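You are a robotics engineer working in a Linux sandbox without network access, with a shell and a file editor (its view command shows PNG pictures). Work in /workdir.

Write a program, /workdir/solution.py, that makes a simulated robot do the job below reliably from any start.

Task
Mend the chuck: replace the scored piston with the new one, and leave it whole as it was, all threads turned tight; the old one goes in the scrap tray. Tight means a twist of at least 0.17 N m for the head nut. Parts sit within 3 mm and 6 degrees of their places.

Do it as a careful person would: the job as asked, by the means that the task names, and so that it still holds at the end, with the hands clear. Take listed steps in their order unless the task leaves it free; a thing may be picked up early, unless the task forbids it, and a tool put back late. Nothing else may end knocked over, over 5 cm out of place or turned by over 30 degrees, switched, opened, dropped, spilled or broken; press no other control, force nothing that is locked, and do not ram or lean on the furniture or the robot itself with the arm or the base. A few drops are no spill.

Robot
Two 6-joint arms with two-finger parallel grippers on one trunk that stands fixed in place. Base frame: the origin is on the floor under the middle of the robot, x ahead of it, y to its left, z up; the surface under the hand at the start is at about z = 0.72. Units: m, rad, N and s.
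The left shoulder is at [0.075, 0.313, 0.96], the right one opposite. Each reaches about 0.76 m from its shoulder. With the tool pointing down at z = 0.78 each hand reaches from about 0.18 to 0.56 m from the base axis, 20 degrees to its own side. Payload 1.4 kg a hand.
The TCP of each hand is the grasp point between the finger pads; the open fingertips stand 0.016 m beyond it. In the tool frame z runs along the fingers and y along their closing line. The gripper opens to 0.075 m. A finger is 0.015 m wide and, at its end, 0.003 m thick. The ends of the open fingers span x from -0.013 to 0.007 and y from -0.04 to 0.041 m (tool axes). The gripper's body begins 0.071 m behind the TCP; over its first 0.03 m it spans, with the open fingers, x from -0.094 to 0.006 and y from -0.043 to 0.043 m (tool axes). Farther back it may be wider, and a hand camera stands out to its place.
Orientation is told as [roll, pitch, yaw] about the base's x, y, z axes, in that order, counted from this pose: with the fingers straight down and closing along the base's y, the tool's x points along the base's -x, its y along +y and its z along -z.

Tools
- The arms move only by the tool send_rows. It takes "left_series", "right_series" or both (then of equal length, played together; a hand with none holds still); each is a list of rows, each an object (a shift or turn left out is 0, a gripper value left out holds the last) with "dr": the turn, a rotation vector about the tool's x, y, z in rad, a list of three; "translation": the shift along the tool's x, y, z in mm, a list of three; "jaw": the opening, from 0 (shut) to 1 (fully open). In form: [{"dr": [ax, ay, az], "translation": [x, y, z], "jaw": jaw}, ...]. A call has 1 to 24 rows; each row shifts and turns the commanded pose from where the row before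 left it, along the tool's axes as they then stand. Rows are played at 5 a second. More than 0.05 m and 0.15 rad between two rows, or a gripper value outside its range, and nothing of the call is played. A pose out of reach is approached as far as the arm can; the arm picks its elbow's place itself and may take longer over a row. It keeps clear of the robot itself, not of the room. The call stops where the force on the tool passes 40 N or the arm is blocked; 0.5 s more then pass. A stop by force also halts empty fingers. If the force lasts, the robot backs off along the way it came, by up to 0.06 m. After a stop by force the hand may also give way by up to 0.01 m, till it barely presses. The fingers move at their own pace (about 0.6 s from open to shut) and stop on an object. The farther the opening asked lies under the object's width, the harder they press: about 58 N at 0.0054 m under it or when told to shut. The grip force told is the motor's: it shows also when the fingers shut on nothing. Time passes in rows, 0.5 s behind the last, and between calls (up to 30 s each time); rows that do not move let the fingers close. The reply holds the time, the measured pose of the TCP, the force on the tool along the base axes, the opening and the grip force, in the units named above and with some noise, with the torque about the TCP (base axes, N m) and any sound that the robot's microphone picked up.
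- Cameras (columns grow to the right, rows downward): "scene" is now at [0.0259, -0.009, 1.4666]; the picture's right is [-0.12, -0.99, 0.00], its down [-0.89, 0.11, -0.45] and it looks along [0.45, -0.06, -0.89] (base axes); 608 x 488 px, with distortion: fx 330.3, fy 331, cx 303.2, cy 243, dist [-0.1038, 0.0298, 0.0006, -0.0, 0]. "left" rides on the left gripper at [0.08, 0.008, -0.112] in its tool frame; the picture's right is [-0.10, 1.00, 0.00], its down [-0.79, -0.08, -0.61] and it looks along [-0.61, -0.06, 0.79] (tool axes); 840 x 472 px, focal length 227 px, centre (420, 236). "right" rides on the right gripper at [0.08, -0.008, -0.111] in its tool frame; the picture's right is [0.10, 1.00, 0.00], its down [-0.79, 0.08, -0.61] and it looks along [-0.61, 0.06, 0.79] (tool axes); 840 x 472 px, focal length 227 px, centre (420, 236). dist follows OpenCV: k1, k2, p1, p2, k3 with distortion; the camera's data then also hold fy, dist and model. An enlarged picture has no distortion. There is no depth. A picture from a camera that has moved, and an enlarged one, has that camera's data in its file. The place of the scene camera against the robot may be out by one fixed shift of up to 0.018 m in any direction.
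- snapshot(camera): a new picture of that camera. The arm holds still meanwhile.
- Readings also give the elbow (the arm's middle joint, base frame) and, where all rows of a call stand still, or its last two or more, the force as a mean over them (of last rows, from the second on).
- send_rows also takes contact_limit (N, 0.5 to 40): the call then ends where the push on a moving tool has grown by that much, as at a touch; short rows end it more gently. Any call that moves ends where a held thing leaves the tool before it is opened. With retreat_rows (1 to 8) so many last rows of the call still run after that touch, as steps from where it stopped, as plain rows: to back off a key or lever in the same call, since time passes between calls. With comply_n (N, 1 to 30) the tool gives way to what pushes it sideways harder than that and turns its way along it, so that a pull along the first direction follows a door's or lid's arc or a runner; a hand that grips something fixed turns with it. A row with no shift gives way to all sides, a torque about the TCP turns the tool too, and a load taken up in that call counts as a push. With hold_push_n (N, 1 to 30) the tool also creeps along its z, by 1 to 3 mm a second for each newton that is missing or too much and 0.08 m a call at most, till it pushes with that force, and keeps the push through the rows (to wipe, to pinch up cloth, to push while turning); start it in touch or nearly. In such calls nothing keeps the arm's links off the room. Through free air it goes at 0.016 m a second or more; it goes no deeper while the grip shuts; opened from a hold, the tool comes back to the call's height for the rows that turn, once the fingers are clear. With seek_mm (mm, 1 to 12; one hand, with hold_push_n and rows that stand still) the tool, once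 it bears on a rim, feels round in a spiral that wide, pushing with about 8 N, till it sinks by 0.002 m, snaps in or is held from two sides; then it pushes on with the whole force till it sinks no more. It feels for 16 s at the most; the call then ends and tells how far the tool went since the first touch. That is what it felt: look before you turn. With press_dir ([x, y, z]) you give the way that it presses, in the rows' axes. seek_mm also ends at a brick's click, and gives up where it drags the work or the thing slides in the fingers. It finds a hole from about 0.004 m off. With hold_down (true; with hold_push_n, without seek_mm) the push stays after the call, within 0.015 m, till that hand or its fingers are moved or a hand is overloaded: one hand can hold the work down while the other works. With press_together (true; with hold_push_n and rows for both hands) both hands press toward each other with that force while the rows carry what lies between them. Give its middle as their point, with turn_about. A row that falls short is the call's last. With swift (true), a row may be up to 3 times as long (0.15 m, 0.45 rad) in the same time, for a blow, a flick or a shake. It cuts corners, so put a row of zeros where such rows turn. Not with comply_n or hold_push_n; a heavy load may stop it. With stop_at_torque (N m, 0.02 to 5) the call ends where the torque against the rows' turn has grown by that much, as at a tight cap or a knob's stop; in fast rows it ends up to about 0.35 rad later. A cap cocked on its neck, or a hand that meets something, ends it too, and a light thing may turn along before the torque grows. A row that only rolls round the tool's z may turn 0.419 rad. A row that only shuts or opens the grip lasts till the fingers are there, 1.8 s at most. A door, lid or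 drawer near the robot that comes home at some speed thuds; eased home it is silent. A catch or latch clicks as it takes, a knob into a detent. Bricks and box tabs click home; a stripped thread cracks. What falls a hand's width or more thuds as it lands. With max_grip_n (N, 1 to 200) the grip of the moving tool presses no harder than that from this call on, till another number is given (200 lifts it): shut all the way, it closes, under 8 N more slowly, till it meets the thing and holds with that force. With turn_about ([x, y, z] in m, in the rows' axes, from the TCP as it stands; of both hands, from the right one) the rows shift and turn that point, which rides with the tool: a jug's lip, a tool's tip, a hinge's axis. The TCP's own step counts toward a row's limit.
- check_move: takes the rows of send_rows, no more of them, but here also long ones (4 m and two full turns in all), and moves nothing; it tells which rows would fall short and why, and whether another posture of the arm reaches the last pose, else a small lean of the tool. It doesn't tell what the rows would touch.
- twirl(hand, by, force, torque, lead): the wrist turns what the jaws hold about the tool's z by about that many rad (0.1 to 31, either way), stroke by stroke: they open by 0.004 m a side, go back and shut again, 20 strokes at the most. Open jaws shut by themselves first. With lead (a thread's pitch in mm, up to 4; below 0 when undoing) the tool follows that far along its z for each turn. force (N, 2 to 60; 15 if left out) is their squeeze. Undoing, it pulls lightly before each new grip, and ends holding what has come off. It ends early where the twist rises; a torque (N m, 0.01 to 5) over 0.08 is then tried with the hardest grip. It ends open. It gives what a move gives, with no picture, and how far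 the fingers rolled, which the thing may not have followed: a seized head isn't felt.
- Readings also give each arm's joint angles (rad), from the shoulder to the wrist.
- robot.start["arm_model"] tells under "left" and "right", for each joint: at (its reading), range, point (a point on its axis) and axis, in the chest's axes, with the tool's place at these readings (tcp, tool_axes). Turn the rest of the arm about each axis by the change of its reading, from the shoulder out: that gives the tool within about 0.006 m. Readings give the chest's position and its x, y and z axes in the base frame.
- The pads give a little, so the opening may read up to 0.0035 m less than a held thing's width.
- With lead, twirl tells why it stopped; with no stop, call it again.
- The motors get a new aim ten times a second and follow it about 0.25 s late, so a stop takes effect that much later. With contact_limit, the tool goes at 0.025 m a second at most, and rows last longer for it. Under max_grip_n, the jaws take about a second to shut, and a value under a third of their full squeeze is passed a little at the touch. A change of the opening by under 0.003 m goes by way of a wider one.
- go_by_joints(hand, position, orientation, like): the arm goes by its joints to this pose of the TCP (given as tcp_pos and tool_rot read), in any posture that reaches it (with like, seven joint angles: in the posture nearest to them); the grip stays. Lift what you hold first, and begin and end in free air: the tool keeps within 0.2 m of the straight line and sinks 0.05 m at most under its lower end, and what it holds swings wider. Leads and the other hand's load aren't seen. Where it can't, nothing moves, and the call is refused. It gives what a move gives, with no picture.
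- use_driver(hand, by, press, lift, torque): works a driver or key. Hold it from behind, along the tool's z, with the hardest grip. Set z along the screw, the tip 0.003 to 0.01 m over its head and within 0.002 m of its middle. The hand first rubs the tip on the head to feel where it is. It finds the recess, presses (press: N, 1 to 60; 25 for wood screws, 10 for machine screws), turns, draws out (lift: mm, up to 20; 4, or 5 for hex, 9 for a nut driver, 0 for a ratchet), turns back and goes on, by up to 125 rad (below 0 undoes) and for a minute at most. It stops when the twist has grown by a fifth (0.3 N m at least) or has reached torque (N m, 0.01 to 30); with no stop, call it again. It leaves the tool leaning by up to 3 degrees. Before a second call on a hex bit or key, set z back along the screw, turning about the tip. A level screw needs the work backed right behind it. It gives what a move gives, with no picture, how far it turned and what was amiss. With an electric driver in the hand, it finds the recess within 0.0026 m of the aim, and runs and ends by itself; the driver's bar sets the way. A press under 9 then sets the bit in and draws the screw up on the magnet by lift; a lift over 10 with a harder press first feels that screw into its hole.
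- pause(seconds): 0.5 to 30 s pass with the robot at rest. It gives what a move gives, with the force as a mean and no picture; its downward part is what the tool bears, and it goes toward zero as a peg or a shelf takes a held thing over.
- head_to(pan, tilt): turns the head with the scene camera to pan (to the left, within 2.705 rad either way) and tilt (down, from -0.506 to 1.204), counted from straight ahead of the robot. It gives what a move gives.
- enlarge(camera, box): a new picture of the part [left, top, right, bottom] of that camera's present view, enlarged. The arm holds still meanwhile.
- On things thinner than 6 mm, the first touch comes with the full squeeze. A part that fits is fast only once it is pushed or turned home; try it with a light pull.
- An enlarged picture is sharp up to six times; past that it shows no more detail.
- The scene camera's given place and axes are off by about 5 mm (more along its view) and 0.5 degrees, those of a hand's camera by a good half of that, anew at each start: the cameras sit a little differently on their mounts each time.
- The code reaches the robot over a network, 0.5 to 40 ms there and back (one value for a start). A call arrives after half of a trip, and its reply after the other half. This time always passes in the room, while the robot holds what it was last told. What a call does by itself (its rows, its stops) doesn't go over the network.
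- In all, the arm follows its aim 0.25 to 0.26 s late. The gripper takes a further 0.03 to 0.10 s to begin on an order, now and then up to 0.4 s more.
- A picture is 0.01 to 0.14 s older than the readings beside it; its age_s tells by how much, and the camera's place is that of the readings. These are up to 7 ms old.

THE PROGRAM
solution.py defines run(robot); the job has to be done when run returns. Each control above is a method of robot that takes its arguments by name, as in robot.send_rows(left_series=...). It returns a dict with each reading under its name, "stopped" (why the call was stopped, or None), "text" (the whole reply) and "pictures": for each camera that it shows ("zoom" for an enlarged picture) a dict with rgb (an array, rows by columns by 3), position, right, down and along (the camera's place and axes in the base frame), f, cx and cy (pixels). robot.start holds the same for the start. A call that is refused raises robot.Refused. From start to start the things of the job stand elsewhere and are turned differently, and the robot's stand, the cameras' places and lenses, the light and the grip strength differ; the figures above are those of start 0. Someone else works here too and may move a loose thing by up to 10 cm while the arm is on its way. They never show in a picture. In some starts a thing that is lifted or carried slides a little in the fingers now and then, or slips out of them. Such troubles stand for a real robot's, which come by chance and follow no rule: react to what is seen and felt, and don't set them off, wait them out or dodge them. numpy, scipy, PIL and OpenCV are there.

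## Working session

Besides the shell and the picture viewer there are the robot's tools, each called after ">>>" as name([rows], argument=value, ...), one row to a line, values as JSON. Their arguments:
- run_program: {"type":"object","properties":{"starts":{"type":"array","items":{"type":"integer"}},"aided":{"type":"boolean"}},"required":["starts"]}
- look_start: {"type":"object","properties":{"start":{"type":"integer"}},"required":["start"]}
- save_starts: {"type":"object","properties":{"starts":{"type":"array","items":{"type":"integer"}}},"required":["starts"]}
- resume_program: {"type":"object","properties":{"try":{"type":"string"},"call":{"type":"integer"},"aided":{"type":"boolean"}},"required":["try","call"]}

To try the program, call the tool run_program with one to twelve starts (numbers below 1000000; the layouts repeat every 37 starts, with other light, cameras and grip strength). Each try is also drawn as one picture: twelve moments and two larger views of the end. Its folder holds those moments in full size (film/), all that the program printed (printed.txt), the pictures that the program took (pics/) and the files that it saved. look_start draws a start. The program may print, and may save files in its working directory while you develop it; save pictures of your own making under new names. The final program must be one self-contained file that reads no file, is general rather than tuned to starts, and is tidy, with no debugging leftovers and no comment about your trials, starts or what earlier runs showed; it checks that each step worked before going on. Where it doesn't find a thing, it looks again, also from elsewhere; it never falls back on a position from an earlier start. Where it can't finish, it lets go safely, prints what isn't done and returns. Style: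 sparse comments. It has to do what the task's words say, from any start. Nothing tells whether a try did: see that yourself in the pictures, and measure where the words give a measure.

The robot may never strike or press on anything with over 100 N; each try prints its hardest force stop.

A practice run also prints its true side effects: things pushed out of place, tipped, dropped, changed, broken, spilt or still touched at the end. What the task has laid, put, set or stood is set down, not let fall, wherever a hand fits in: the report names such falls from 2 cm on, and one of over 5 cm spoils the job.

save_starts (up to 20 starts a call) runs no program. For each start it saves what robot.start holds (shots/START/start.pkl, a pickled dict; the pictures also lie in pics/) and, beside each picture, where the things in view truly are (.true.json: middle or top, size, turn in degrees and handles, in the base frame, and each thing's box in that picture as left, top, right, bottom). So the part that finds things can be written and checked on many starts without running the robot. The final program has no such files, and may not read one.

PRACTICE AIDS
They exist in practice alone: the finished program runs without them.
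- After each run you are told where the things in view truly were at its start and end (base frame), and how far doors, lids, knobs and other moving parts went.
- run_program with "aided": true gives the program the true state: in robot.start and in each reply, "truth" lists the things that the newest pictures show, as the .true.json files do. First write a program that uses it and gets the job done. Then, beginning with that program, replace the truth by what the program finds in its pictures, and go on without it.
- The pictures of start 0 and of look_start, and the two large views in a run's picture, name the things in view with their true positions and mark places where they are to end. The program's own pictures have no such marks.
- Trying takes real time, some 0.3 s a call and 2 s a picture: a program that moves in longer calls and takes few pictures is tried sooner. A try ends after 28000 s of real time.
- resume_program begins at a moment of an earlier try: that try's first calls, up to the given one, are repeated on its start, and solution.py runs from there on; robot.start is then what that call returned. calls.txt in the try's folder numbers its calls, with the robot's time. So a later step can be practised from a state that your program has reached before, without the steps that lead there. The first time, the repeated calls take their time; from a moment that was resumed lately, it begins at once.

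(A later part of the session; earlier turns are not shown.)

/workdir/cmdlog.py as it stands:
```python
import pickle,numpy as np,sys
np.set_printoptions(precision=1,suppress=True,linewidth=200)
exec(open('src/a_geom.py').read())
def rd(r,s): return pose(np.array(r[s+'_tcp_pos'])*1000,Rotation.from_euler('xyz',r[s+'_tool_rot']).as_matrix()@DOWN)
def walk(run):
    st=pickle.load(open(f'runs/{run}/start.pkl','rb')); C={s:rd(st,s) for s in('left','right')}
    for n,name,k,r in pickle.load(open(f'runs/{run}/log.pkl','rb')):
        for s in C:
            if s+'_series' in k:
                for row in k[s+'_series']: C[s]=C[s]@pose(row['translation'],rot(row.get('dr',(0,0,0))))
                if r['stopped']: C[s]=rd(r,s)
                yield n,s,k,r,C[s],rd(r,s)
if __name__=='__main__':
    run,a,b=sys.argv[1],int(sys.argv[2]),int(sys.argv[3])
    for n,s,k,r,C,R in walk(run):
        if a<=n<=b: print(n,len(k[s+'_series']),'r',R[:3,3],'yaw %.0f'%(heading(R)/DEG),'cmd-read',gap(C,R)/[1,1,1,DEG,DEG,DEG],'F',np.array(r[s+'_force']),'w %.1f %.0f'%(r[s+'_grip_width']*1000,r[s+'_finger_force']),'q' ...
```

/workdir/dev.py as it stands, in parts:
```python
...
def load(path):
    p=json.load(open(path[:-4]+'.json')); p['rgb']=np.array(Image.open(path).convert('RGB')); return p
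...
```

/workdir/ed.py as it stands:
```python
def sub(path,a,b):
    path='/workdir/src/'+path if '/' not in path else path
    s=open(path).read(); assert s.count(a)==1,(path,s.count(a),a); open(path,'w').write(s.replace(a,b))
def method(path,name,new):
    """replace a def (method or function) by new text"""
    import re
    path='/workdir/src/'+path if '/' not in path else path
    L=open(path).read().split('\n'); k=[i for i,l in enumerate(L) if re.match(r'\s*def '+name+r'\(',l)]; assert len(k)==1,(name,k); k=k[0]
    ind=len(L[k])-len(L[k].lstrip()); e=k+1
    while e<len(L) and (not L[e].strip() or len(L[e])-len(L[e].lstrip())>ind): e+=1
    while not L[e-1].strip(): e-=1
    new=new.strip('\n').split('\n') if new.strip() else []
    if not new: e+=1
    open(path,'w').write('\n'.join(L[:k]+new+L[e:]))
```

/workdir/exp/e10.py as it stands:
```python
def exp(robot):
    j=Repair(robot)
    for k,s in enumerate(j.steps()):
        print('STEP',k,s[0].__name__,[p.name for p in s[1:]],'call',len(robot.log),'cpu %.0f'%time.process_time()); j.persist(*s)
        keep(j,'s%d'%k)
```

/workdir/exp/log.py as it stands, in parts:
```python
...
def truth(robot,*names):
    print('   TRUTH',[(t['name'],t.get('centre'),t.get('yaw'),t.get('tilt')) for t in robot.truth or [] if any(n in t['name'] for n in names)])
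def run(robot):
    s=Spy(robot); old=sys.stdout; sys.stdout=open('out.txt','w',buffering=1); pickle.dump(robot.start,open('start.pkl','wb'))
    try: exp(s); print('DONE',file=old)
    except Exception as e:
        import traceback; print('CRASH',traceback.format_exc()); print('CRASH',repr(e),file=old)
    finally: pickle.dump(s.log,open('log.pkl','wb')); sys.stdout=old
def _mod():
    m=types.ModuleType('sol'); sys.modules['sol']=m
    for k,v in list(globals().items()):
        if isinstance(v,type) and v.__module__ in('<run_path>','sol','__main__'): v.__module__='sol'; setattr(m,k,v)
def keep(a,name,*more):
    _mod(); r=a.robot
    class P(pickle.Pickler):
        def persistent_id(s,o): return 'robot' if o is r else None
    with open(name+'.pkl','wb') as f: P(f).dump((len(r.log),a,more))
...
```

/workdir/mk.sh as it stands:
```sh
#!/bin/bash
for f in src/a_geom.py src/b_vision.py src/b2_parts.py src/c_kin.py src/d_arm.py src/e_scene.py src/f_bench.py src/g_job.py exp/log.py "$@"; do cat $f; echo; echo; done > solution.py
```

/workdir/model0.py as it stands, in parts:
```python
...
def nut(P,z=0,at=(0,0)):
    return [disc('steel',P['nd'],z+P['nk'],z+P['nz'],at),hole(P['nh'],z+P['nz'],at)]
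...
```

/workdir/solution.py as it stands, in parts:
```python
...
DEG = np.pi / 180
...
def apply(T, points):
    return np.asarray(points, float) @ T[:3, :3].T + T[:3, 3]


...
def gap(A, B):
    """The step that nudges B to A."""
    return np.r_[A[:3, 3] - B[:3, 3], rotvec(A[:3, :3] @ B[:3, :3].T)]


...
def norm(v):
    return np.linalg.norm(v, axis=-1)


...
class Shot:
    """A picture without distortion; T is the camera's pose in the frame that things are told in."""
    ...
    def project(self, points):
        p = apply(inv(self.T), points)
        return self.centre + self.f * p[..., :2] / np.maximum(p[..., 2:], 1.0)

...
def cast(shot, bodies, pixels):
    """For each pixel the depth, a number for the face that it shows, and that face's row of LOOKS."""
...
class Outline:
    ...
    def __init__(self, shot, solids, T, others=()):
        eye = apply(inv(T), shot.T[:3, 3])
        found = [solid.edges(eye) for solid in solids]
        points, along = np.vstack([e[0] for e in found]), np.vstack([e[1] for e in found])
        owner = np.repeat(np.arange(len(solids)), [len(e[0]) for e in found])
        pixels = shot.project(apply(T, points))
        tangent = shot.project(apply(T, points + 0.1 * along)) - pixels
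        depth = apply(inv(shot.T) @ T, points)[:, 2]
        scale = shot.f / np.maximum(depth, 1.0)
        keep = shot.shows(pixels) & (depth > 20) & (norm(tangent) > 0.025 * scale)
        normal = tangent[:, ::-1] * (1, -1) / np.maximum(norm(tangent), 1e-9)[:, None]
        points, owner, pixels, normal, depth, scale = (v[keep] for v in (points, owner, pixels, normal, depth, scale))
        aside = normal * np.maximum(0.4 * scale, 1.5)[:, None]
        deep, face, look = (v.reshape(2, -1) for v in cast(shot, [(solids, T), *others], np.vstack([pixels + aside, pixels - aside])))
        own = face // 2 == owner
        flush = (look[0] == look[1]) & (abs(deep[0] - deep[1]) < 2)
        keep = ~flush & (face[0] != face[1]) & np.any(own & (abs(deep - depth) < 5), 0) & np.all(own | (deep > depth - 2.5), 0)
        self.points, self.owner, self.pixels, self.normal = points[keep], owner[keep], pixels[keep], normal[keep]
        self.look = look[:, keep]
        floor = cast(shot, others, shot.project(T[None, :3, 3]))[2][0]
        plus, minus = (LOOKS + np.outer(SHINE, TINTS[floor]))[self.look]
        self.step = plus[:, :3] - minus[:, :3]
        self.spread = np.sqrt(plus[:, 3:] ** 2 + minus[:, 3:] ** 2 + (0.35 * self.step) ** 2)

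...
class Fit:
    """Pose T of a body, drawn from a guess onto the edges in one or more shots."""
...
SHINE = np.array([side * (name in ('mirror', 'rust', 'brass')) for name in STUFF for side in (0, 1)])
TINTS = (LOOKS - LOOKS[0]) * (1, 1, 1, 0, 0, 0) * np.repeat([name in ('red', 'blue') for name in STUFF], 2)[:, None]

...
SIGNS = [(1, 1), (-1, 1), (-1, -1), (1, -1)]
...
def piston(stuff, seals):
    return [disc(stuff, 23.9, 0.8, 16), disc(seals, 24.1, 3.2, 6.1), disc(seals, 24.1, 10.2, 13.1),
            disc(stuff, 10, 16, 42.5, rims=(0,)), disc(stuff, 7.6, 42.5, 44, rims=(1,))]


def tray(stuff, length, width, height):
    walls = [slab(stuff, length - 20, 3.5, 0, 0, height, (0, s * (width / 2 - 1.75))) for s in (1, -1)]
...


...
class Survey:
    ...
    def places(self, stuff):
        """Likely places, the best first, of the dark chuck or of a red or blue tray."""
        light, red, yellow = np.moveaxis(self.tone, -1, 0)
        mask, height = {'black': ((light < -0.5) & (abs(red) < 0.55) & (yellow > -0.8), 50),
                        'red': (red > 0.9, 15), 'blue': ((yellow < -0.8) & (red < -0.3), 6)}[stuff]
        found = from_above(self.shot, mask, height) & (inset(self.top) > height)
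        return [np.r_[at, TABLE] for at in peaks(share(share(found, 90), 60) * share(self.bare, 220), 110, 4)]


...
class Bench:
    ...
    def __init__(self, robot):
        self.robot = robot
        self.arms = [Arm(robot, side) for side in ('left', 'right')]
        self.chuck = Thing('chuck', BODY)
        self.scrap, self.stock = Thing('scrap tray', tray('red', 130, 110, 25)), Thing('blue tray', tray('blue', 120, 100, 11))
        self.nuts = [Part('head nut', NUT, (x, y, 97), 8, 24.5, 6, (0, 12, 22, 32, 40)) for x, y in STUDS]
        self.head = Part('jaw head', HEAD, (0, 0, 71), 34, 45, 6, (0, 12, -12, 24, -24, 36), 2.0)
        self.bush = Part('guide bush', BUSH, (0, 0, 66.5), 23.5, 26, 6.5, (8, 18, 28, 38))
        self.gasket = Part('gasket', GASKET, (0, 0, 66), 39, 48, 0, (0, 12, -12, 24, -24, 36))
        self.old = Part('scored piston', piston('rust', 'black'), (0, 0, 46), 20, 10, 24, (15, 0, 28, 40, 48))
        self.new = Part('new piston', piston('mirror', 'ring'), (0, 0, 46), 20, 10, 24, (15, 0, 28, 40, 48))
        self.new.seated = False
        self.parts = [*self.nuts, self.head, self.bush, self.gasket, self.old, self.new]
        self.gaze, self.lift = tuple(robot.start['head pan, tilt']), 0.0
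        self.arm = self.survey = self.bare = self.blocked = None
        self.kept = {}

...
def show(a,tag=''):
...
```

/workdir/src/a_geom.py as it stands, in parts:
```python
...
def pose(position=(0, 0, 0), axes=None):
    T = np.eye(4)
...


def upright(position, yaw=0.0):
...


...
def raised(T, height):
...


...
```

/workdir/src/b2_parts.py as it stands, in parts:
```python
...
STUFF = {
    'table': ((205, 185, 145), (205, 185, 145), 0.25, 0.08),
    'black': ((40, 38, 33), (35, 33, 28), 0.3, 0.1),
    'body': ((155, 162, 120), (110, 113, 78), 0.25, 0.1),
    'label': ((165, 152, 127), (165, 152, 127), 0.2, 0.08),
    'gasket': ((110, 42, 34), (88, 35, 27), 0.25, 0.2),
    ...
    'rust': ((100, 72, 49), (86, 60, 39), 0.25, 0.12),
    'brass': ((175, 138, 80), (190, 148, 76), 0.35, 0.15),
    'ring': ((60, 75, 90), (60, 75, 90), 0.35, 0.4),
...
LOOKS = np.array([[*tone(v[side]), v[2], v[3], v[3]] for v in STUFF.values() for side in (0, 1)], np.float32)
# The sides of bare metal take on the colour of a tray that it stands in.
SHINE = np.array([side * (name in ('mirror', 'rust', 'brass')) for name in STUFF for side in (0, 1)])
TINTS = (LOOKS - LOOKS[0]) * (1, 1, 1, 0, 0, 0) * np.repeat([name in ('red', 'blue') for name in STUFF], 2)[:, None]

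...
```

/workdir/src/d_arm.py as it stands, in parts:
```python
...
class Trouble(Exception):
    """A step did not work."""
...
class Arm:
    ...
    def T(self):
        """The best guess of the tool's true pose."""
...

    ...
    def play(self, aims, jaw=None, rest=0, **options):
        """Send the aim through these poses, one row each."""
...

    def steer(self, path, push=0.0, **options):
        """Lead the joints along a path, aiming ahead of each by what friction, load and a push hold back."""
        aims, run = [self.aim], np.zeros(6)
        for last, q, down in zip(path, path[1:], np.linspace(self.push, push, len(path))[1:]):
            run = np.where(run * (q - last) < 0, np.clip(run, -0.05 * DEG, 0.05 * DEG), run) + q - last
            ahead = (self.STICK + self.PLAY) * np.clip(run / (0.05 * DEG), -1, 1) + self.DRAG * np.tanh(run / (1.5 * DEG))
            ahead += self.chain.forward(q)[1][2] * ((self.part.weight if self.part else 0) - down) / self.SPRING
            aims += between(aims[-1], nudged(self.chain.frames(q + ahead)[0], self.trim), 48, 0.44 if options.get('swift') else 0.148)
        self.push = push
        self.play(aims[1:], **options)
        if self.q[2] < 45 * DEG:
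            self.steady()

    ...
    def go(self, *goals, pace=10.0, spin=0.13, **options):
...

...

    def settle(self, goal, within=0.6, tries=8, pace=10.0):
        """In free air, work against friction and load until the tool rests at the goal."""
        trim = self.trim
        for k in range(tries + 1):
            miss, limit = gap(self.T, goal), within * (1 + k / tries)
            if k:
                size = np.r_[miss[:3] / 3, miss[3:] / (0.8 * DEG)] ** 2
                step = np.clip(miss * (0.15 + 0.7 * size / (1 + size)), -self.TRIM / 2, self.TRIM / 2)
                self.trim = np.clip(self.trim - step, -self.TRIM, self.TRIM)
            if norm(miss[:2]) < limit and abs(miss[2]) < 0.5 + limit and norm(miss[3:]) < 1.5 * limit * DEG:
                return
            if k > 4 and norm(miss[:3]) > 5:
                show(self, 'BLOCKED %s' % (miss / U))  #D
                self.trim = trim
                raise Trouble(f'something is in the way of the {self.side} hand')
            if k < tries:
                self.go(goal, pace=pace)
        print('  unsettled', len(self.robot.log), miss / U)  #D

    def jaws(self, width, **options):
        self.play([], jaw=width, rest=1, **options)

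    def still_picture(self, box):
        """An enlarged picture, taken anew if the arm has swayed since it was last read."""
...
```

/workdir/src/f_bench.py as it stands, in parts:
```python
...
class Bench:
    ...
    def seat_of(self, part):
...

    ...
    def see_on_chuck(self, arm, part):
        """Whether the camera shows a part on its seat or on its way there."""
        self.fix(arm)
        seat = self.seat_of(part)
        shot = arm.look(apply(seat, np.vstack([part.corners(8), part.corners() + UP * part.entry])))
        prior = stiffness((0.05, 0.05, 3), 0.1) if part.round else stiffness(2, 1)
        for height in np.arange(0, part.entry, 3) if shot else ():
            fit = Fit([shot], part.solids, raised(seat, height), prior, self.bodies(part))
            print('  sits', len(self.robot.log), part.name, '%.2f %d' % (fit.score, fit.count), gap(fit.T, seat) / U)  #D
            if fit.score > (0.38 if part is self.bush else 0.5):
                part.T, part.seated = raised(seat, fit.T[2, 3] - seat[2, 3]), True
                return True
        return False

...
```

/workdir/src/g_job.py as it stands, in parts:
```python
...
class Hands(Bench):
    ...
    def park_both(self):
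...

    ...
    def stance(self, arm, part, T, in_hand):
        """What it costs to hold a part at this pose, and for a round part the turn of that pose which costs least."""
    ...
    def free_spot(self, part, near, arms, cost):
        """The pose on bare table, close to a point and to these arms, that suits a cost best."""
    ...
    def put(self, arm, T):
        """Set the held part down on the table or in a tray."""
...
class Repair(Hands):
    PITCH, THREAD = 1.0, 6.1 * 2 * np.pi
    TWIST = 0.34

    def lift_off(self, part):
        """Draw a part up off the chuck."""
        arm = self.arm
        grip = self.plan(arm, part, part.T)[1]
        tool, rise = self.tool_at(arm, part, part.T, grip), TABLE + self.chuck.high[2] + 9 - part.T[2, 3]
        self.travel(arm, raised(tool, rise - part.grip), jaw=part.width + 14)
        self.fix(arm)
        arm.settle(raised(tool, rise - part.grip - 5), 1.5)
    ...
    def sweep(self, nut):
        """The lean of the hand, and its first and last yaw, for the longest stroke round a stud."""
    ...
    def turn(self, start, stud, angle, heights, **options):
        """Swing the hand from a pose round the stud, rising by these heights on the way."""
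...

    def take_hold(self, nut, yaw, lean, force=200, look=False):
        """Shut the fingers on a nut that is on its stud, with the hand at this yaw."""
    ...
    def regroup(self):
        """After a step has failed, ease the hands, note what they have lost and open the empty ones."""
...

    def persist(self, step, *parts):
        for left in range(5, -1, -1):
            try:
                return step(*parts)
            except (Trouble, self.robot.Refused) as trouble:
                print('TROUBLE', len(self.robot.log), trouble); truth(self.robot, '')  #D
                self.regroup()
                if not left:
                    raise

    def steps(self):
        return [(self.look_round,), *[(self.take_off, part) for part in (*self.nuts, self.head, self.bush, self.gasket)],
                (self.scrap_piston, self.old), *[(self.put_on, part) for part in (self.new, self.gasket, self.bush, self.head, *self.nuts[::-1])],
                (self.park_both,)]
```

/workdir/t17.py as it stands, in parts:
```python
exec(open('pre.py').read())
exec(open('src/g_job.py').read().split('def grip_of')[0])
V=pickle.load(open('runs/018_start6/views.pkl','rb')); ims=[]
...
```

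```bash
cd /workdir && python3 - <<'E'
exec(open('ed.py').read())
method('d_arm.py','settle','''
    def settle(self, goal, within=0.6, tries=8, pace=10.0):
        """In free air, work against friction and load until the tool rests at the goal."""
        trim, lead, before = self.trim, 1.0, np.zeros(6)
        for k in range(tries + 1):
            miss = drift = gap(self.T, goal)
            if miss[:3] @ before[:3] < -0.6 * before[:3] @ before[:3]:
                lead, drift = 0.65 * lead, (miss + before) / 2
            if k:
                size = np.r_[drift[:3] / 3, drift[3:] / (0.8 * DEG)] ** 2
                step = np.clip(drift * (0.15 + 0.7 * size / (1 + size)), -self.TRIM / 2, self.TRIM / 2)
                self.trim, before = np.clip(self.trim - step, -self.TRIM, self.TRIM), miss
            limit = within * (1 + k / tries)
            if norm(miss[:2]) < limit and abs(miss[2]) < 0.5 + limit and norm(miss[3:]) < 1.5 * limit * DEG:
                return
            if k > 4 and norm(drift[:3]) > 5:
                show(self, 'BLOCKED %s' % (miss / U))  #D
                self.trim = trim
                raise Trouble(f'something is in the way of the {self.side} hand')
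            if k < tries:
                self.go(goal, pace=pace, lead=lead)
        print('  unsettled', len(self.robot.log), miss / U)  #D
''')
sub('d_arm.py','def steer(self, path, push=0.0, **options):','def steer(self, path, push=0.0, lead=1.0, **options):')
sub('d_arm.py','ahead = (self.STICK + self.PLAY) * np.clip(run / (0.05 * DEG), -1, 1) + self.DRAG * np.tanh(run / (1.5 * DEG))','ahead = lead * ((self.STICK + self.PLAY) * np.clip(run / (0.05 * DEG), -1, 1) + self.DRAG * np.tanh(run / (1.5 * DEG)))')
E
./mk.sh exp/e10.py
cat > t24.py <<'E'
import sys,types,pickle,glob,numpy as np
from collections import defaultdict
src=open('solution.py').read()
def mod(src):
    m=types.ModuleType('sol'); exec(compile(src,'s','exec'),m.__dict__)
    m.S={'chuck':m.BODY,'scrap tray':m.tray('red',130,110,25),'blue tray':m.tray('blue',120,100,11),'head nut':m.NUT,'jaw head':m.HEAD,'guide bush':m.BUSH,'gasket':m.GASKET,'scored piston':m.piston('rust','black'),'new piston':m.piston('mirror','ring')}
    return m
a=mod(src)
b=mod(src.replace("floor = cast(shot, others, shot.project(T[None, :3, 3]))[2][0]","floor = cast(shot, others, shot.project(apply(T, [(10 * a, 10 * b, 0) for a, b in SIGNS])))[2]").replace("TINTS[floor]","TINTS[floor].mean(0)").replace("name in ('red', 'blue') for","name in ('red', 'blue', 'gasket', 'head') for"))
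R=defaultdict(list)
for f in sorted(glob.glob('/tmp/fits_020*.pkl')):
    for c,name,n,s,guess,prior,others,search,slack,armT in pickle.load(open(f,'rb')):
        if name in('gasket','jaw head'): continue
        r=[]
        for m in(a,b):
            shot=m.Shot(s,s['T']); shot.hidden=s['hidden']
            fit=m.Fit([shot],m.S[name],guess,prior,[(m.S[k],T) for k,T in others]); r.append(fit)
        R[c,name].append((r[0].score,r[1].score,np.linalg.norm(a.gap(r[0].T,r[1].T)[:3])))
np.set_printoptions(precision=2,suppress=True,linewidth=200)
for k,v in R.items(): v=np.array(v); print(k,len(v),np.percentile(v[:,0],[0,10,50]),np.percentile(v[:,1],[0,10,50]),np.percentile(v[:,2],[50,90,100]))
E
python3 t24.py
```

```text
('see_held', 'head nut') 115 [0.53 0.61 0.7 ] [0.53 0.61 0.7 ] [0.   0.02 0.04]
('see_held', 'guide bush') 60 [0.5  0.53 0.57] [0.42 0.51 0.56] [0.03 0.07 0.17]
('see_held', 'scored piston') 38 [0.49 0.53 0.66] [0.49 0.53 0.66] [0. 0. 0.]
('see_held', 'new piston') 40 [0.5  0.72 0.77] [0.64 0.72 0.77] [0.   0.   0.02]
('see_on_chuck', 'new piston') 12 [0.7  0.73 0.74] [0.7  0.73 0.74] [0. 0. 0.]
('see_on_chuck', 'guide bush') 14 [0.3  0.34 0.49] [0.39 0.57 0.72] [0.06 0.13 0.5 ]
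('see_on_chuck', 'head nut') 22 [0.6  0.62 0.71] [0.61 0.63 0.7 ] [0.01 0.03 0.06]
```

```bash
cd /workdir && python3 - <<'E'
exec(open('ed.py').read())
sub('b_vision.py','''        floor = cast(shot, others, shot.project(T[None, :3, 3]))[2][0]
        plus, minus = (LOOKS + np.outer(SHINE, TINTS[floor]))[self.look]''','''        floor = cast(shot, others, shot.project(apply(T, [(10 * a, 10 * b, 0) for a, b in SIGNS])))[2]
        plus, minus = (LOOKS + np.outer(SHINE, TINTS[floor].mean(0)))[self.look]''')
sub('b2_parts.py','''# The sides of bare metal take on the colour of a tray that it stands in.''','''# The sides of bare metal take on the colour of what it stands on, more or less.''')
sub('b2_parts.py','''TINTS = (LOOKS - LOOKS[0]) * (1, 1, 1, 0, 0, 0) * np.repeat([name in ('red', 'blue') for name in STUFF], 2)[:, None]''','''TINTS = (LOOKS - LOOKS[0])[:, :3] * np.repeat([name in ('red', 'blue', 'gasket') for name in STUFF], 2)[:, None]
TINTS = np.c_[TINTS, 0.15 * abs(TINTS)]''')
sub('b2_parts.py',"'brass': ((175, 138, 80), (190, 148, 76), 0.35, 0.15)","'brass': ((175, 138, 80), (190, 148, 76), 0.42, 0.15)")
E
cp solution.py /tmp/old.py; ./mk.sh exp/e10.py; sed -i "s#^a=mod(src)#a=mod(open('/tmp/old.py').read())#; s#^b=mod.*#b=mod(src)#" t24.py; echo "print(np.array(R['see_on_chuck','guide bush'])[:,1])" >> t24.py; python3 t24.py
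```

```text
('see_held', 'head nut') 115 [0.53 0.61 0.7 ] [0.53 0.61 0.7 ] [0. 0. 0.]
('see_held', 'guide bush') 60 [0.5  0.53 0.57] [0.48 0.54 0.58] [0.02 0.08 0.17]
('see_held', 'scored piston') 38 [0.49 0.53 0.66] [0.54 0.58 0.66] [0.   0.02 0.03]
('see_held', 'new piston') 40 [0.5  0.72 0.77] [0.67 0.72 0.77] [0.   0.   0.03]
('see_on_chuck', 'new piston') 12 [0.7  0.73 0.74] [0.7  0.73 0.74] [0. 0. 0.]
('see_on_chuck', 'guide bush') 14 [0.3  0.34 0.49] [0.41 0.59 0.74] [0.06 0.13 0.43]
('see_on_chuck', 'head nut') 22 [0.6  0.62 0.71] [0.6  0.62 0.71] [0. 0. 0.]
[0.63 0.58 0.41 0.77 0.76 0.75 0.7  0.74 0.72 0.73 0.75 0.75 0.76 0.75]
```

```bash
cd /workdir && grep -E "see [0-9]+ [a-z ]+ 110" runs/0{16,17,20}*/out.txt | cut -c1-200; python3 - <<'E'
import glob,re,numpy as np
for f in sorted(glob.glob('runs/01[67]*/out.txt')+glob.glob('runs/020*/out.txt')):
    for l in open(f):
        if l.startswith('  held'):
            g=re.findall(r'([0-9.]+) (\d+) \[([^\]]*)\]',l)
            if len(g)==2:
                s=[float(x[0]) for x in g]; v=[np.array(x[2].split(),float) for x in g]
                if s[1]>s[0]+.06 or np.abs(v[0]).max()>2.2: print(f[5:-8],l.strip())
E
```

```text
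runs/017_start23/out.txt:  see 537 gasket 110 0 ('0.72 183', array([638.19, 238.48, 718.3 ]), array([ 60.93, -10.1 ,  -2.01,  -0.02,  -0.01,  -2.21]))
runs/017_start3/out.txt:  see 492 head nut 110 0 ('0.83 52', array([315.54, 204.96, 720.  ]), array([-69.15, -42.2 ,  -0.  ,  -0.01,  -0.  ,  -0.  ]))
runs/017_start4/out.txt:  see 339 jaw head 110 0 ('0.81 235', array([363.57, 456.03, 719.29]), array([11.49, 79.29, -1.26, -0.04,  0.01, -3.45]))
017_start19 held 568 head nut 0.58 85 [ 0.  -0.2 -0.   0.  -0.1 -0. ] 0.66 84 [ 0.3 -0.1 -0.8 -0.2 -1.2  0.1]
017_start19 held 585 head nut 0.56 85 [ 0.   0.2 -0.   0.  -0.  -0. ] 0.68 82 [ 0.4  0.2 -0.9  0.1 -2.1 -0.1]
017_start19 held 625 head nut 0.61 82 [ 0.2  0.1 -0.   0.  -0.  -0. ] 0.70 82 [ 0.6 -0.1 -0.8  0.  -1.8 -0. ]
017_start23 held 117 head nut 0.54 75 [-0.1 -0.1 -0.  -0.  -0.1  0. ] 0.61 73 [-0.4  0.   0.1  0.1 -2.5 -0. ]
017_start5 held 156 head nut 0.68 58 [ 1.3 -0.  -0.   0.  -0.1 -0. ] 0.75 52 [ 1.1 -0.  -0.3  0.1 -1.9 -0. ]
017_start5 held 419 head nut 0.56 59 [-1.6 -0.1 -0.  -0.  -0.1  0. ] 0.63 55 [-1.   0.  -1.2  0.1 -1.2 -0. ]
017_start5 held 421 head nut 0.65 59 [ 0.1  0.  -0.  -0.  -0.   0. ] 0.76 55 [ 1.   0.1 -1.7  0.1 -0.9 -0. ]
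017_start8 held 112 head nut 0.26 83 [-2.4  0.4  0.  -0.   0.   0. ] 0.71 91 [ 3.1  0.1  5.8 -0.2 -1.8  0.1]
020_start1 held 274 jaw head 0.74 237 [ 0.6 -0.1  2.4  0.1 -0.5 -0.1] 0.74 237 [ 0.4 -0.   2.6  0.1 -0.6 -0.1]
020_start13 held 285 new piston 0.72 195 [-1.8  0.1  3.3  0.  -0.  -0. ] 0.76 196 [-2.6 -0.   5.   0.1 -0.7 -0.1]
020_start16 held 664 head nut 0.70 62 [-0.1  0.  -0.   0.  -0.1 -0. ] 0.80 58 [ 0.7  0.  -1.3  0.  -0.8 -0. ]
020_start23 held 362 head nut 0.69 84 [-0.6 -0.4 -0.   0.  -0.1 -0. ] 0.76 84 [-0.3 -0.3 -0.5  0.2 -2.1 -0.2]
020_start23 held 647 head nut 0.61 82 [-0.3 -0.4 -0.  -0.  -0.   0. ] 0.68 82 [-0.4 -0.5  0.1  0.2 -1.5 -0.2]
020_start23 held 881 head nut 0.60 74 [-0.7 -0.1 -0.  -0.   0.   0. ] 0.66 72 [-1.  -0.1  0.3 -0.  -1.9  0. ]
020_start25 held 149 head nut 0.66 58 [ 0.4  0.1 -0.   0.  -0.1 -0. ] 0.74 51 [ 0.5  0.1 -0.9  0.  -2.1 -0. ]
020_start35 held 368 jaw head 0.75 226 [-0.   0.2  4.9 -0.5 -0.6 -0.3] 0.76 225 [-0.3  0.   5.4 -0.1 -0.8 -0.3]
```

```bash
cd /workdir && grep -B6 -A8 "held 368 jaw" runs/020_start35/out.txt | cut -c1-200; python3 cmdlog.py 020_start35 361 370; grep -B6 -A8 "held 274 jaw" runs/020_start1/out.txt | cut -c1-200; python3 cmdlog.py 020_start1 266 276; grep -h "   #" runs/020*/out.txt | sed -E 's/# [0-9]+ [a-z_]+ [0-9.]+//' | cut -c1-150 | sort | uniq -c | sort -rn | head
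```

```text
BRING jaw head 2.3479803751426807 6.2153453124252955 left
  travel left [267. 203. 788.] level 840.0 clash 0 18
  fix 359 0.65 626 [-0.45 -0.19  0.9   0.13  0.36 -0.03]
  see 360 jaw head 20 0 ('0.80 254', array([267.94, 203.48, 720.86]), array([ 1.01,  0.7 ,  0.5 ,  0.05, -0.01,  0.27]))
  held 366 jaw head 0.78 229 [-0.5 -0.1  0.5  0.3 -0.  -0.1] 0.78 230 [-0.6 -0.   0.5  0.1 -0.1 -0.1]
  travel left [386. 179. 861.] level 840.0 clash 0 12
  held 368 jaw head 0.75 226 [-0.   0.2  4.9 -0.5 -0.6 -0.3] 0.76 225 [-0.3  0.   5.4 -0.1 -0.8 -0.3]
  held 369 jaw head 0.77 227 [-0.3 -0.1  0.5  0.1 -0.2  0. ] 0.77 227 [-0.3 -0.1  0.5  0.  -0.2 -0. ]
  fix 370 0.70 154 [ 1.09 -1.06 -1.98  0.36  0.41 -0.04]
  lined up 376 [ 0.09 -0.66 35.32 -0.25  0.08 -0.08]
377 entered -8.9 T [386.  178.6 843.5] aim-read [ 2.   0.2  5.7  0.6 -0.9  0.1] F [ 0.2  0.2 -1.9] M [ 0.01  0.09 -0.03] w 43.9 58
379 pressed -0.1 T [386.4 178.9 818.3] aim-read [ 0.4 -1.5 -1.7 -0.2 -0.2  0.2] F [-2.9  0.6  1.5] M [ 0.05 -0.15  0.05] w 43.9 56
  fix 383 0.74 469 [ 0.49 -0.65 -0.29  0.15 -0.12 -0.12]
  sits 384 jaw head 0.79 238 [-0.16  0.25  0.3   0.3   0.38  0.12]
STEP 11 put_on ['head nut'] call 384 cpu 37
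361 2 r [268.2 216.6 775. ] yaw -88 cmd-read [-0.1 -0.7  0.4 -0.  -0.   0.4] F [-2.3  1.3  3.7] w 67.3 0 q [ 31.  20. 135.  30.  90. -57.] 
362 6 r [267.6 214.1 740. ] yaw -88 cmd-read [-1.3  0.   1.5 -0.   0.1  0.3] F [1.1 0.7 3.1] w 67.3 0 q [ 32.  27. 136.  22.  90. -56.] 
363 1 r [267.9 215.7 741. ] yaw -88 cmd-read [ 0.4 -0.6  3.8 -0.  -0.3  0. ] F [ 1.3 -2.1 -1.7] w 67.3 0 q [ 31.  27. 136.  22.  90. -56.] 
364 1 r [267.6 216.1 740.9] yaw -88 cmd-read [ 0.7 -1.   3.9 -0.2 -0.2  0. ] F [ 0.3 -1.8  0.2] w 43.9 58 q [ 31.  27. 137.  22.  90. -56.] 
365 4 r [268.2 217.3 761. ] yaw -87 cmd-read [ 2.9 -1.1  6.5  0.3 -0.6  0.2] F [ 0.2 -0.8 -4.2] w 43.9 57 q [ 31.  23. 136.  27.  90. -56.] 
367 15 r [384.8 189.1 857.2] yaw -88 cmd-read [ 3.1  1.5  6.9  0.4 -0.8 -0.1] F [-0.6 -0.7 -1.7] w 43.9 57 q [ 25.  30.  96.  59.  90. -62.] 
  travel right [ 500. -112.  850.] level 840.0 clash 0 14
  fix 260 0.70 552 [ 0.29  0.02  0.51 -0.23  0.19  0.03]
  fix 265 0.69 542 [-0.24 -0.08 -0.8  -0.16  0.14 -0.07]
  held 272 jaw head 0.72 236 [-0.2  0.2  0.4 -0.2  0.   0. ] 0.72 236 [-0.2  0.1  0.4 -0.1  0.  -0. ]
  spot jaw head [111.95  59.43   0.  ] 6.6
  travel right [ 463. -232.  764.] level 840.0 clash 0 16
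  held 274 jaw head 0.74 237 [ 0.6 -0.1  2.4  0.1 -0.5 -0.1] 0.74 237 [ 0.4 -0.   2.6  0.1 -0.6 -0.1]
  fix 275 0.67 515 [ 0.66 -1.43 -0.21  0.04 -0.03 -0.23]
277 put 0.2 T [ 463.4 -232.3  746.8] aim-read [ 9.6  3.8  4.2  0.3 -1.1  0.3] F [-3.6  0.6 -0.8] M [0.   0.03 0.05] w 44.0 59
  see 281 jaw head 15 0 ('0.77 271', array([ 462.77, -232.55,  720.04]), array([-1.57, -0.28,  0.04, -0.02, -0.05, -0.03]))
STEP 4 take_off ['guide bush'] call 281 cpu 24
  travel right [ 500. -112.  850.] level 840.0 clash 0 10
  fix 283 0.64 549 [-0.27  0.26 -0.7  -0.09  0.02 -0.01]
  fix 287 0.61 523 [ 0.65  0.35  0.65 -0.09 -0.13 -0.01]
  held 294 guide bush 0.56 79 [-1.1  0.   0.4 -0.  -0.   0. ] 0.57 79 [-1.6  0.1  1.  -0.2 -0.6  0. ]
266 1 r [ 501.  -111.2  813.5] yaw 43 cmd-read [2.  3.3 0.1 0.  0.1 0.6] F [-2.2 -0.9  0.3] w 58.6 0 q [ 23.  52.  67.  49.  84. -19.] 
267 1 r [ 501.7 -108.9  814.7] yaw 43 cmd-read [ 3.4  2.5  2.4  0.3 -0.1  0.7] F [-9.  -3.2 -1.3] w 58.6 0 q [ 23.  52.  67.  49.  84. -19.] 
268 1 r [ 502.5 -108.8  815.7] yaw 43 cmd-read [ 2.6  2.4  1.4  0.1 -0.1  0.6] F [3.2 0.9 0.1] w 44.0 59 q [ 23.  52.  67.  49.  84. -19.] 
269 11 r [ 502.9 -110.8  846.6] yaw 43 cmd-read [ 3.4  2.3 17.9  0.4 -0.6  0.4] F [ 0.5  0.8 -4.9] w 44.0 60 q [ 23.  50.  62.  56.  84. -19.] 
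270 2 r [ 501.9 -109.8  851. ] yaw 43 cmd-read [ 3.8  2.4 13.   0.4 -0.7  0.3] F [ 6.   3.1 -3.5] w 44.0 59 q [ 23.  50.  61.  57.  84. -19.] 
271 1 r [ 501.2 -111.6  851.4] yaw 43 cmd-read [ 5.9  2.3 16.4  0.5 -1.5  0.4] F [-2.6 -1.2 -4.4] w 44.0 59 q [ 23.  50.  61.  58.  84. -19.] 
273 19 r [ 464.5 -230.4  768.3] yaw -2 cmd-read [ 8.3  2.   5.4 -0.1 -1.   0.3] F [ 0.2 -1.2 -1.8] w 44.0 59 q [ 9. 41. 99. 27. 91. 11.] 
276 2 r [ 464.4 -230.3  760.1] yaw -2 cmd-read [10.2  4.1  8.   0.4 -1.   0.6] F [-10.   -0.8  -0.2] w 44.0 59 q [ 9. 42. 98. 26. 91. 11.] 
```

```bash
cd /workdir && ls -d runs/*43; f=$(grep -l "tighten 10" runs/*43/out.txt | tail -1); paste <(grep "tighten" $f | sed -E 's/.*tighten ([0-9]+).*aim-read \[(.*)\] F.*M \[(.*)\] w.*/\1 | \2 | \3/' | awk '{print $1,$8,$NF}') <(grep TRUTH $f | sed -E "s/.*\[\('head nut', \[[^]]*\], ([-0-9.]+).*/\1/") | awk 'NR%3==1' | tr '\n' ';'; echo; grep -H "TIGHT" runs/020*/out.txt | sed -E 's/runs.020_//; s/out.txt: +TIGHT [0-9]+//' | cut -c1-330
```

```text
runs/017_start43
0 -0.4 0.1	-91.0;3 -0.6 0.13	-94.0;6 -0.4 0.1	-97.0;9 -0.7 0.13	-100.0;12 -0.6 0.13	-103.0;15 -1.1 0.14	-107.0;18 -1.6 0.19	-112.0;21 -1.6 0.29	-118.0;24 -1.9 0.27	-124.0;27 -2.7 0.41	-129.0;30 -3.6 0.52	-134.0;33 -4.3 0.61	-139.0;36 -4.6 0.65	-144.0;39 -5. 0.7	-147.0;42 -4.6 0.58	-148.0;45 -3.6 0.46	-149.0;48 -2.8 0.35	-150.0;51 -3.7 0.48	-150.0;54 -5.5 0.76	-151.0;57 -5.3 0.74	-152.0;60 -5. 0.64	-154.0;63 -3.9 0.52	-154.0;66 -3.2 0.4	-155.0;69 -4.6 0.6	-155.0;72 -6.1 0.81	-156.0;75 -5.7 0.78	-157.0;78 -5. 0.65	-158.0;81 -4.5 0.56	-159.0;84 -3.6 0.43	-159.0;87 -5. 0.76	-160.0;
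start12/ [ 0.14  0.15  0.15  0.11  0.13  0.14  0.09  0.1   0.08 -0.05] [0.05 0.13 0.12 0.15 0.22 0.22 0.25 0.3  0.32 0.35 0.39] -3.620658783384362
start12/ [0.08 0.14 0.09 0.17 0.12 0.09 0.12 0.11 0.22] [0.01 0.06 0.13 0.11 0.13 0.18 0.17 0.23 0.21 0.27 0.3  0.35 0.39] -4.000785359180815
start13/ [-0.02  0.11  0.13 -0.04  0.13  0.14  0.1   0.08  0.07] [0.05 0.06 0.1  0.09 0.11 0.1  0.15 0.18 0.18 0.22 0.23 0.28 0.3  0.3  0.36 0.44] -3.5338024707575046
start13/ [0.01 0.11 0.08 0.09 0.11 0.08 0.1  0.12 0.21] [0.1  0.16 0.11 0.19 0.17 0.2  0.21 0.28 0.25 0.21 0.17 0.24 0.28 0.35 0.41] -3.2182372385334608
start16/ [ 0.13  0.15  0.03  0.05  0.04  0.07 -0.01  0.12  0.08  0.08  0.03] [0.08 0.16 0.14 0.2  0.19 0.23 0.23 0.3  0.28 0.31 0.27 0.31 0.21 0.26 0.27 0.3  0.38 0.39] -3.540208148793114
start16/ [0.14 0.11 0.16 0.14 0.1  0.13 0.14 0.12 0.14 0.17] [0.02 0.09 0.15 0.17 0.23 0.18 0.21 0.28 0.33 0.3  0.38 0.37] -4.386727156056793
start23/ [ 0.02  0.02 -0.01  0.07  0.02  0.08  0.03  0.01  0.09  0.05  0.05  0.1   0.04  0.04  0.04  0.09  0.1 ] [0.17 0.21 0.22 0.27 0.3  0.3  0.32 0.36 0.38] -2.9841317238242606
start23/ [ 0.01  0.02  0.03  0.08  0.02  0.05  0.05  0.03  0.06  0.05  0.03 -0.01  0.    0.03  0.05] [0.11 0.21 0.19 0.19 0.24 0.26 0.33 0.52 0.35] -3.3913096159950324
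start25/ [ 0.16  0.16  0.18  0.14  0.13 -0.02  0.1   0.15  0.16  0.21] [0.03 0.07 0.09 0.14 0.12 0.17 0.17 0.23 0.24 0.25 0.32 0.3  0.31 0.3  0.37 0.39] -4.388054093773532
start25/ [0.12 0.   0.13 0.14 0.11 0.09 0.14 0.09 0.23] [0.04 0.06 0.11 0.06 0.19 0.13 0.17 0.19 0.19 0.25 0.31 0.33 0.34 0.38 0.4 ] -4.183633050483025
start29/ [0.1  0.13 0.14 0.12 0.14 0.1  0.08 0.1  0.18] [0.03 0.12 0.1  0.11 0.11 0.13 0.18 0.23 0.25 0.29 0.31 0.38 0.34 0.37] -3.8737319232494603
start29/ [0.13 0.12 0.1  0.01 0.09 0.14 0.13 0.14 0.11] [0.06 0.09 0.14 0.18 0.18 0.2  0.2  0.25 0.28 0.32 0.38 0.37] -3.9208690653697684
start30/ [0.1  0.13 0.12 0.09 0.1  0.08 0.08 0.1  0.16] [0.04 0.05 0.12 0.07 0.14 0.15 0.15 0.18 0.16 0.2  0.23 0.27 0.35 0.32 0.32 0.36 0.39] -4.053086912817356
start30/ [0.14 0.14 0.12 0.12 0.14 0.14 0.14 0.13 0.06] [0.06 0.03 0.06 0.07 0.1  0.13 0.15 0.18 0.2  0.28 0.27 0.33 0.35 0.39] -4.447430464886174
start34/ [0.11 0.12 0.1  0.1  0.13 0.12 0.14 0.1  0.19] [0.06 0.11 0.15 0.16 0.14 0.18 0.21 0.21 0.28 0.28 0.3  0.34 0.4  0.41] -3.696486769236443
start34/ [0.16 0.1  0.15 0.17 0.15 0.07 0.15 0.12 0.18] [0.02 0.14 0.14 0.18 0.21 0.2  0.22 0.24 0.18 0.23 0.24 0.27 0.33 0.36 0.35] -3.8357490534091685
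start35/ [0.13 0.09 0.09 0.12 0.07 0.03 0.1  0.09 0.09] [0.05 0.06 0.04 0.09 0.12 0.13 0.1  0.16 0.18 0.21 0.24 0.21 0.32 0.32 0.35 0.36] -3.516950434380685
start35/ [0.09 0.07 0.08 0.06 0.11 0.15 0.05 0.07 0.14] [0.05 0.1  0.21 0.13 0.13 0.17 0.14 0.22 0.25 0.29 0.29 0.31 0.34 0.38 0.43] -3.9082903509698426
start6/ [ 0.1   0.08  0.07  0.07  0.13  0.12  0.09 -0.02  0.22] [0.07 0.12 0.11 0.18 0.13 0.15 0.14 0.19 0.21 0.24 0.25 0.31 0.34 0.36 0.39] -3.1145940922058037
start6/ [0.11 0.12 0.11 0.04 0.13 0.1  0.07 0.11 0.05] [0.04 0.1  0.11 0.17 0.17 0.14 0.23 0.29 0.25 0.31 0.32 0.33 0.38 0.41] -3.698890418097255
start8/ [-0.02  0.04  0.01  0.05  0.06  0.05  0.02  0.03 -0.02  0.02 -0.02  0.03 -0.04] [0.17 0.17 0.16 0.21 0.2  0.25 0.28 0.26 0.3  0.35 0.39] -1.958869725084888
start8/ [0.13 0.1  0.12 0.11 0.11 0.12 0.14 0.11 0.07 0.1 ] [0.08 0.09 0.15 0.18 0.19 0.19 0.18 0.28 0.3  0.34 0.33 0.38 0.4 ] -3.614756412759052
```

```bash
cd /workdir && python3 - <<'E'
exec(open('ed.py').read())
sub('f_bench.py','(0.38 if part is self.bush else 0.5)','(0.35 if part is self.bush else 0.45)')
method('g_job.py','tighten','''
    def twist(self, stud, drag):
        """Turn a gripped nut on by small steps; tells the twist that it bore, beyond the wrist's own drag."""
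        arm, twists, most = self.arm, [0.0], 0.0
        while most < self.TWIST and len(twists) <= (32 if most > 0.08 else 10):
            arm.play([upright(stud, -2 * DEG) @ pose(-stud) @ arm.aim], rest=2)
            twists.append(arm.moment[2] - drag)
            most = max(most, np.median(twists[-3:]))
        print('  TWIST', len(self.robot.log), round(drag, 2), np.round(twists, 2), gap(arm.aim, arm.read)[5] / DEG)  #D
        arm.go(arm.T)
        return most

    def tighten(self, nut):
        """Run a nut down in a grip that slips once it is snug, then twist it tight in the hardest grip."""
        arm, stud = self.arm, self.seat_of(nut)[:3, 3]
        lean, first, last = self.sweep(nut)
        drags = []
        for turned in np.arange(2 * (last - first), 2 * self.THREAD, last - first):
            self.turn(self.take_hold(nut, last, lean, 12), stud, first - last, (0, 0))
            drags.append(arm.moment[2])
            if turned > self.THREAD + 1:
                nut.T = self.seat_of(nut)
                self.take_hold(nut, (first + last) / 2 + 0.5, lean, look=True)
                if self.twist(stud, np.clip(np.median(drags), 0.1, 0.15)) > 0.75 * self.TWIST:
                    arm.jaws(44)
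                    arm.go(raised(arm.T, 20))
                    return
        raise Trouble('a nut does not come tight')
''')
sub('g_job.py','    TWIST = 0.34\n',"    # Well over the 0.17 N m asked for, as the joints' friction shows in the reading.\n    TWIST = 0.42\n")
method('g_job.py','steps','''
    def steps(self):
        return [('find the things', self.look_round),
                *[(f'take off the {part.name}', self.take_off, part) for part in (*self.nuts, self.head, self.bush, self.gasket)],
                ('scrap the scored piston', self.scrap_piston, self.old),
                *[(f'fit the {part.name}', self.put_on, part) for part in (self.new, self.gasket, self.bush, self.head, *self.nuts[::-1])],
                ('clear the hands', self.park_both)]

    def let_go(self):
        """Set down whatever is held, and clear the hands."""
        for arm in self.arms:
            part = arm.part
            if part:
                self.put(arm, self.free_spot(part, arm.T[:3, 3], [arm], lambda T: self.stance(arm, part, T, part.in_hand)[0]))
        self.park_both()
''')
method('g_job.py','persist','''
    def persist(self, step, *parts):
        """Try a step until it works; tells whether it did."""
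        for attempt in range(7):
            try:
                if attempt or step == self.let_go:
                    self.regroup()
                step(*parts)
                return True
            except (Trouble, self.robot.Refused) as trouble:
                print(f'Trouble: {trouble}.')
                print('TROUBLE', len(self.robot.log)); truth(self.robot, '')  #D
        return False
''')
open('src/h_run.py','w').write('''def run(robot):
    repair = Repair(robot)
    steps = repair.steps()
    for k, (name, *step) in enumerate(steps):
        print('STEP', k, name, 'call', len(robot.log), 'cpu %.0f' % time.process_time()); k and keep(repair, 's%d' % (k - 1))  #D
        if not repair.persist(*step):
            print('Not done:', '; '.join(left[0] for left in steps[k:]))
            repair.persist(repair.let_go)
            return
        print('Done:', name)
''')
E
cat > mk.sh <<'E'
#!/bin/bash
S="src/a_geom.py src/b_vision.py src/b2_parts.py src/c_kin.py src/d_arm.py src/e_scene.py src/f_bench.py src/g_job.py src/h_run.py"
if [ "$1" = final ]; then for f in $S; do grep -v '#D$' $f; [ $f = src/h_run.py ] || { echo; echo; }; done > solution.py
else for f in $S exp/log.py "$@"; do cat $f; echo; echo; done > solution.py; fi
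python3 -m py_compile solution.py
E
sed -i 's/^def run(robot):/whole=run\ndef run(robot):/; s/print(.DONE.,file=old)/sys.stdout.flush(); print("DONE",[l.strip() for l in open("out.txt") if l.startswith(("Trouble","Not done"))],file=old)/' exp/log.py; echo "def exp(robot): whole(robot)" > exp/e10.py; sed -i 's/print(.STEP.,k,s\[0\].__name__,\[p.name for p in s\[1:\]\],spy.r.t,time.process_time()); j.persist(\*s)/print("STEP",k,s[0],spy.r.t,time.process_time()); assert j.persist(*s[1:])/' mock.py; ./mk.sh exp/e10.py;  for s in 11 23 ; do echo $s; done | xargs -P2 -I{} sh -c 'python3 mock.py 017_start{} > /tmp/mock{}.txt 2>&1'; grep -E "TROUBLE|BLOCKED|Error|DONE|TWIST|unsettled|MOCK" /tmp/mock{11,23}.txt | cut -c1-160
```

```text
/tmp/mock11.txt:  TWIST 371 0.1 [0.   0.12 0.15 0.17 0.2  0.22 0.25 0.27 0.3  0.32 0.34 0.37 0.39 0.42 0.44 0.47] -2.8606569139490456e-13
/tmp/mock11.txt:  TWIST 516 0.1 [0.   0.12 0.15 0.17 0.2  0.22 0.25 0.27 0.3  0.32 0.34 0.37 0.39 0.42 0.44 0.47] -5.334170621200478e-13
/tmp/mock11.txt:DONE 017_start11 737.8000000000166
/tmp/mock23.txt:  TWIST 477 0.1 [0.   0.12 0.15 0.17 0.2  0.22 0.25 0.27 0.3  0.32 0.34 0.37 0.39 0.42 0.44 0.47] -6.40525979216074e-13
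/tmp/mock23.txt:  TWIST 599 0.1 [0.   0.12 0.15 0.17 0.2  0.22 0.25 0.27 0.3  0.32 0.34 0.37 0.39 0.42 0.44 0.47] -6.766524314163166e-13
/tmp/mock23.txt:DONE 017_start23 861.8000000000338
```

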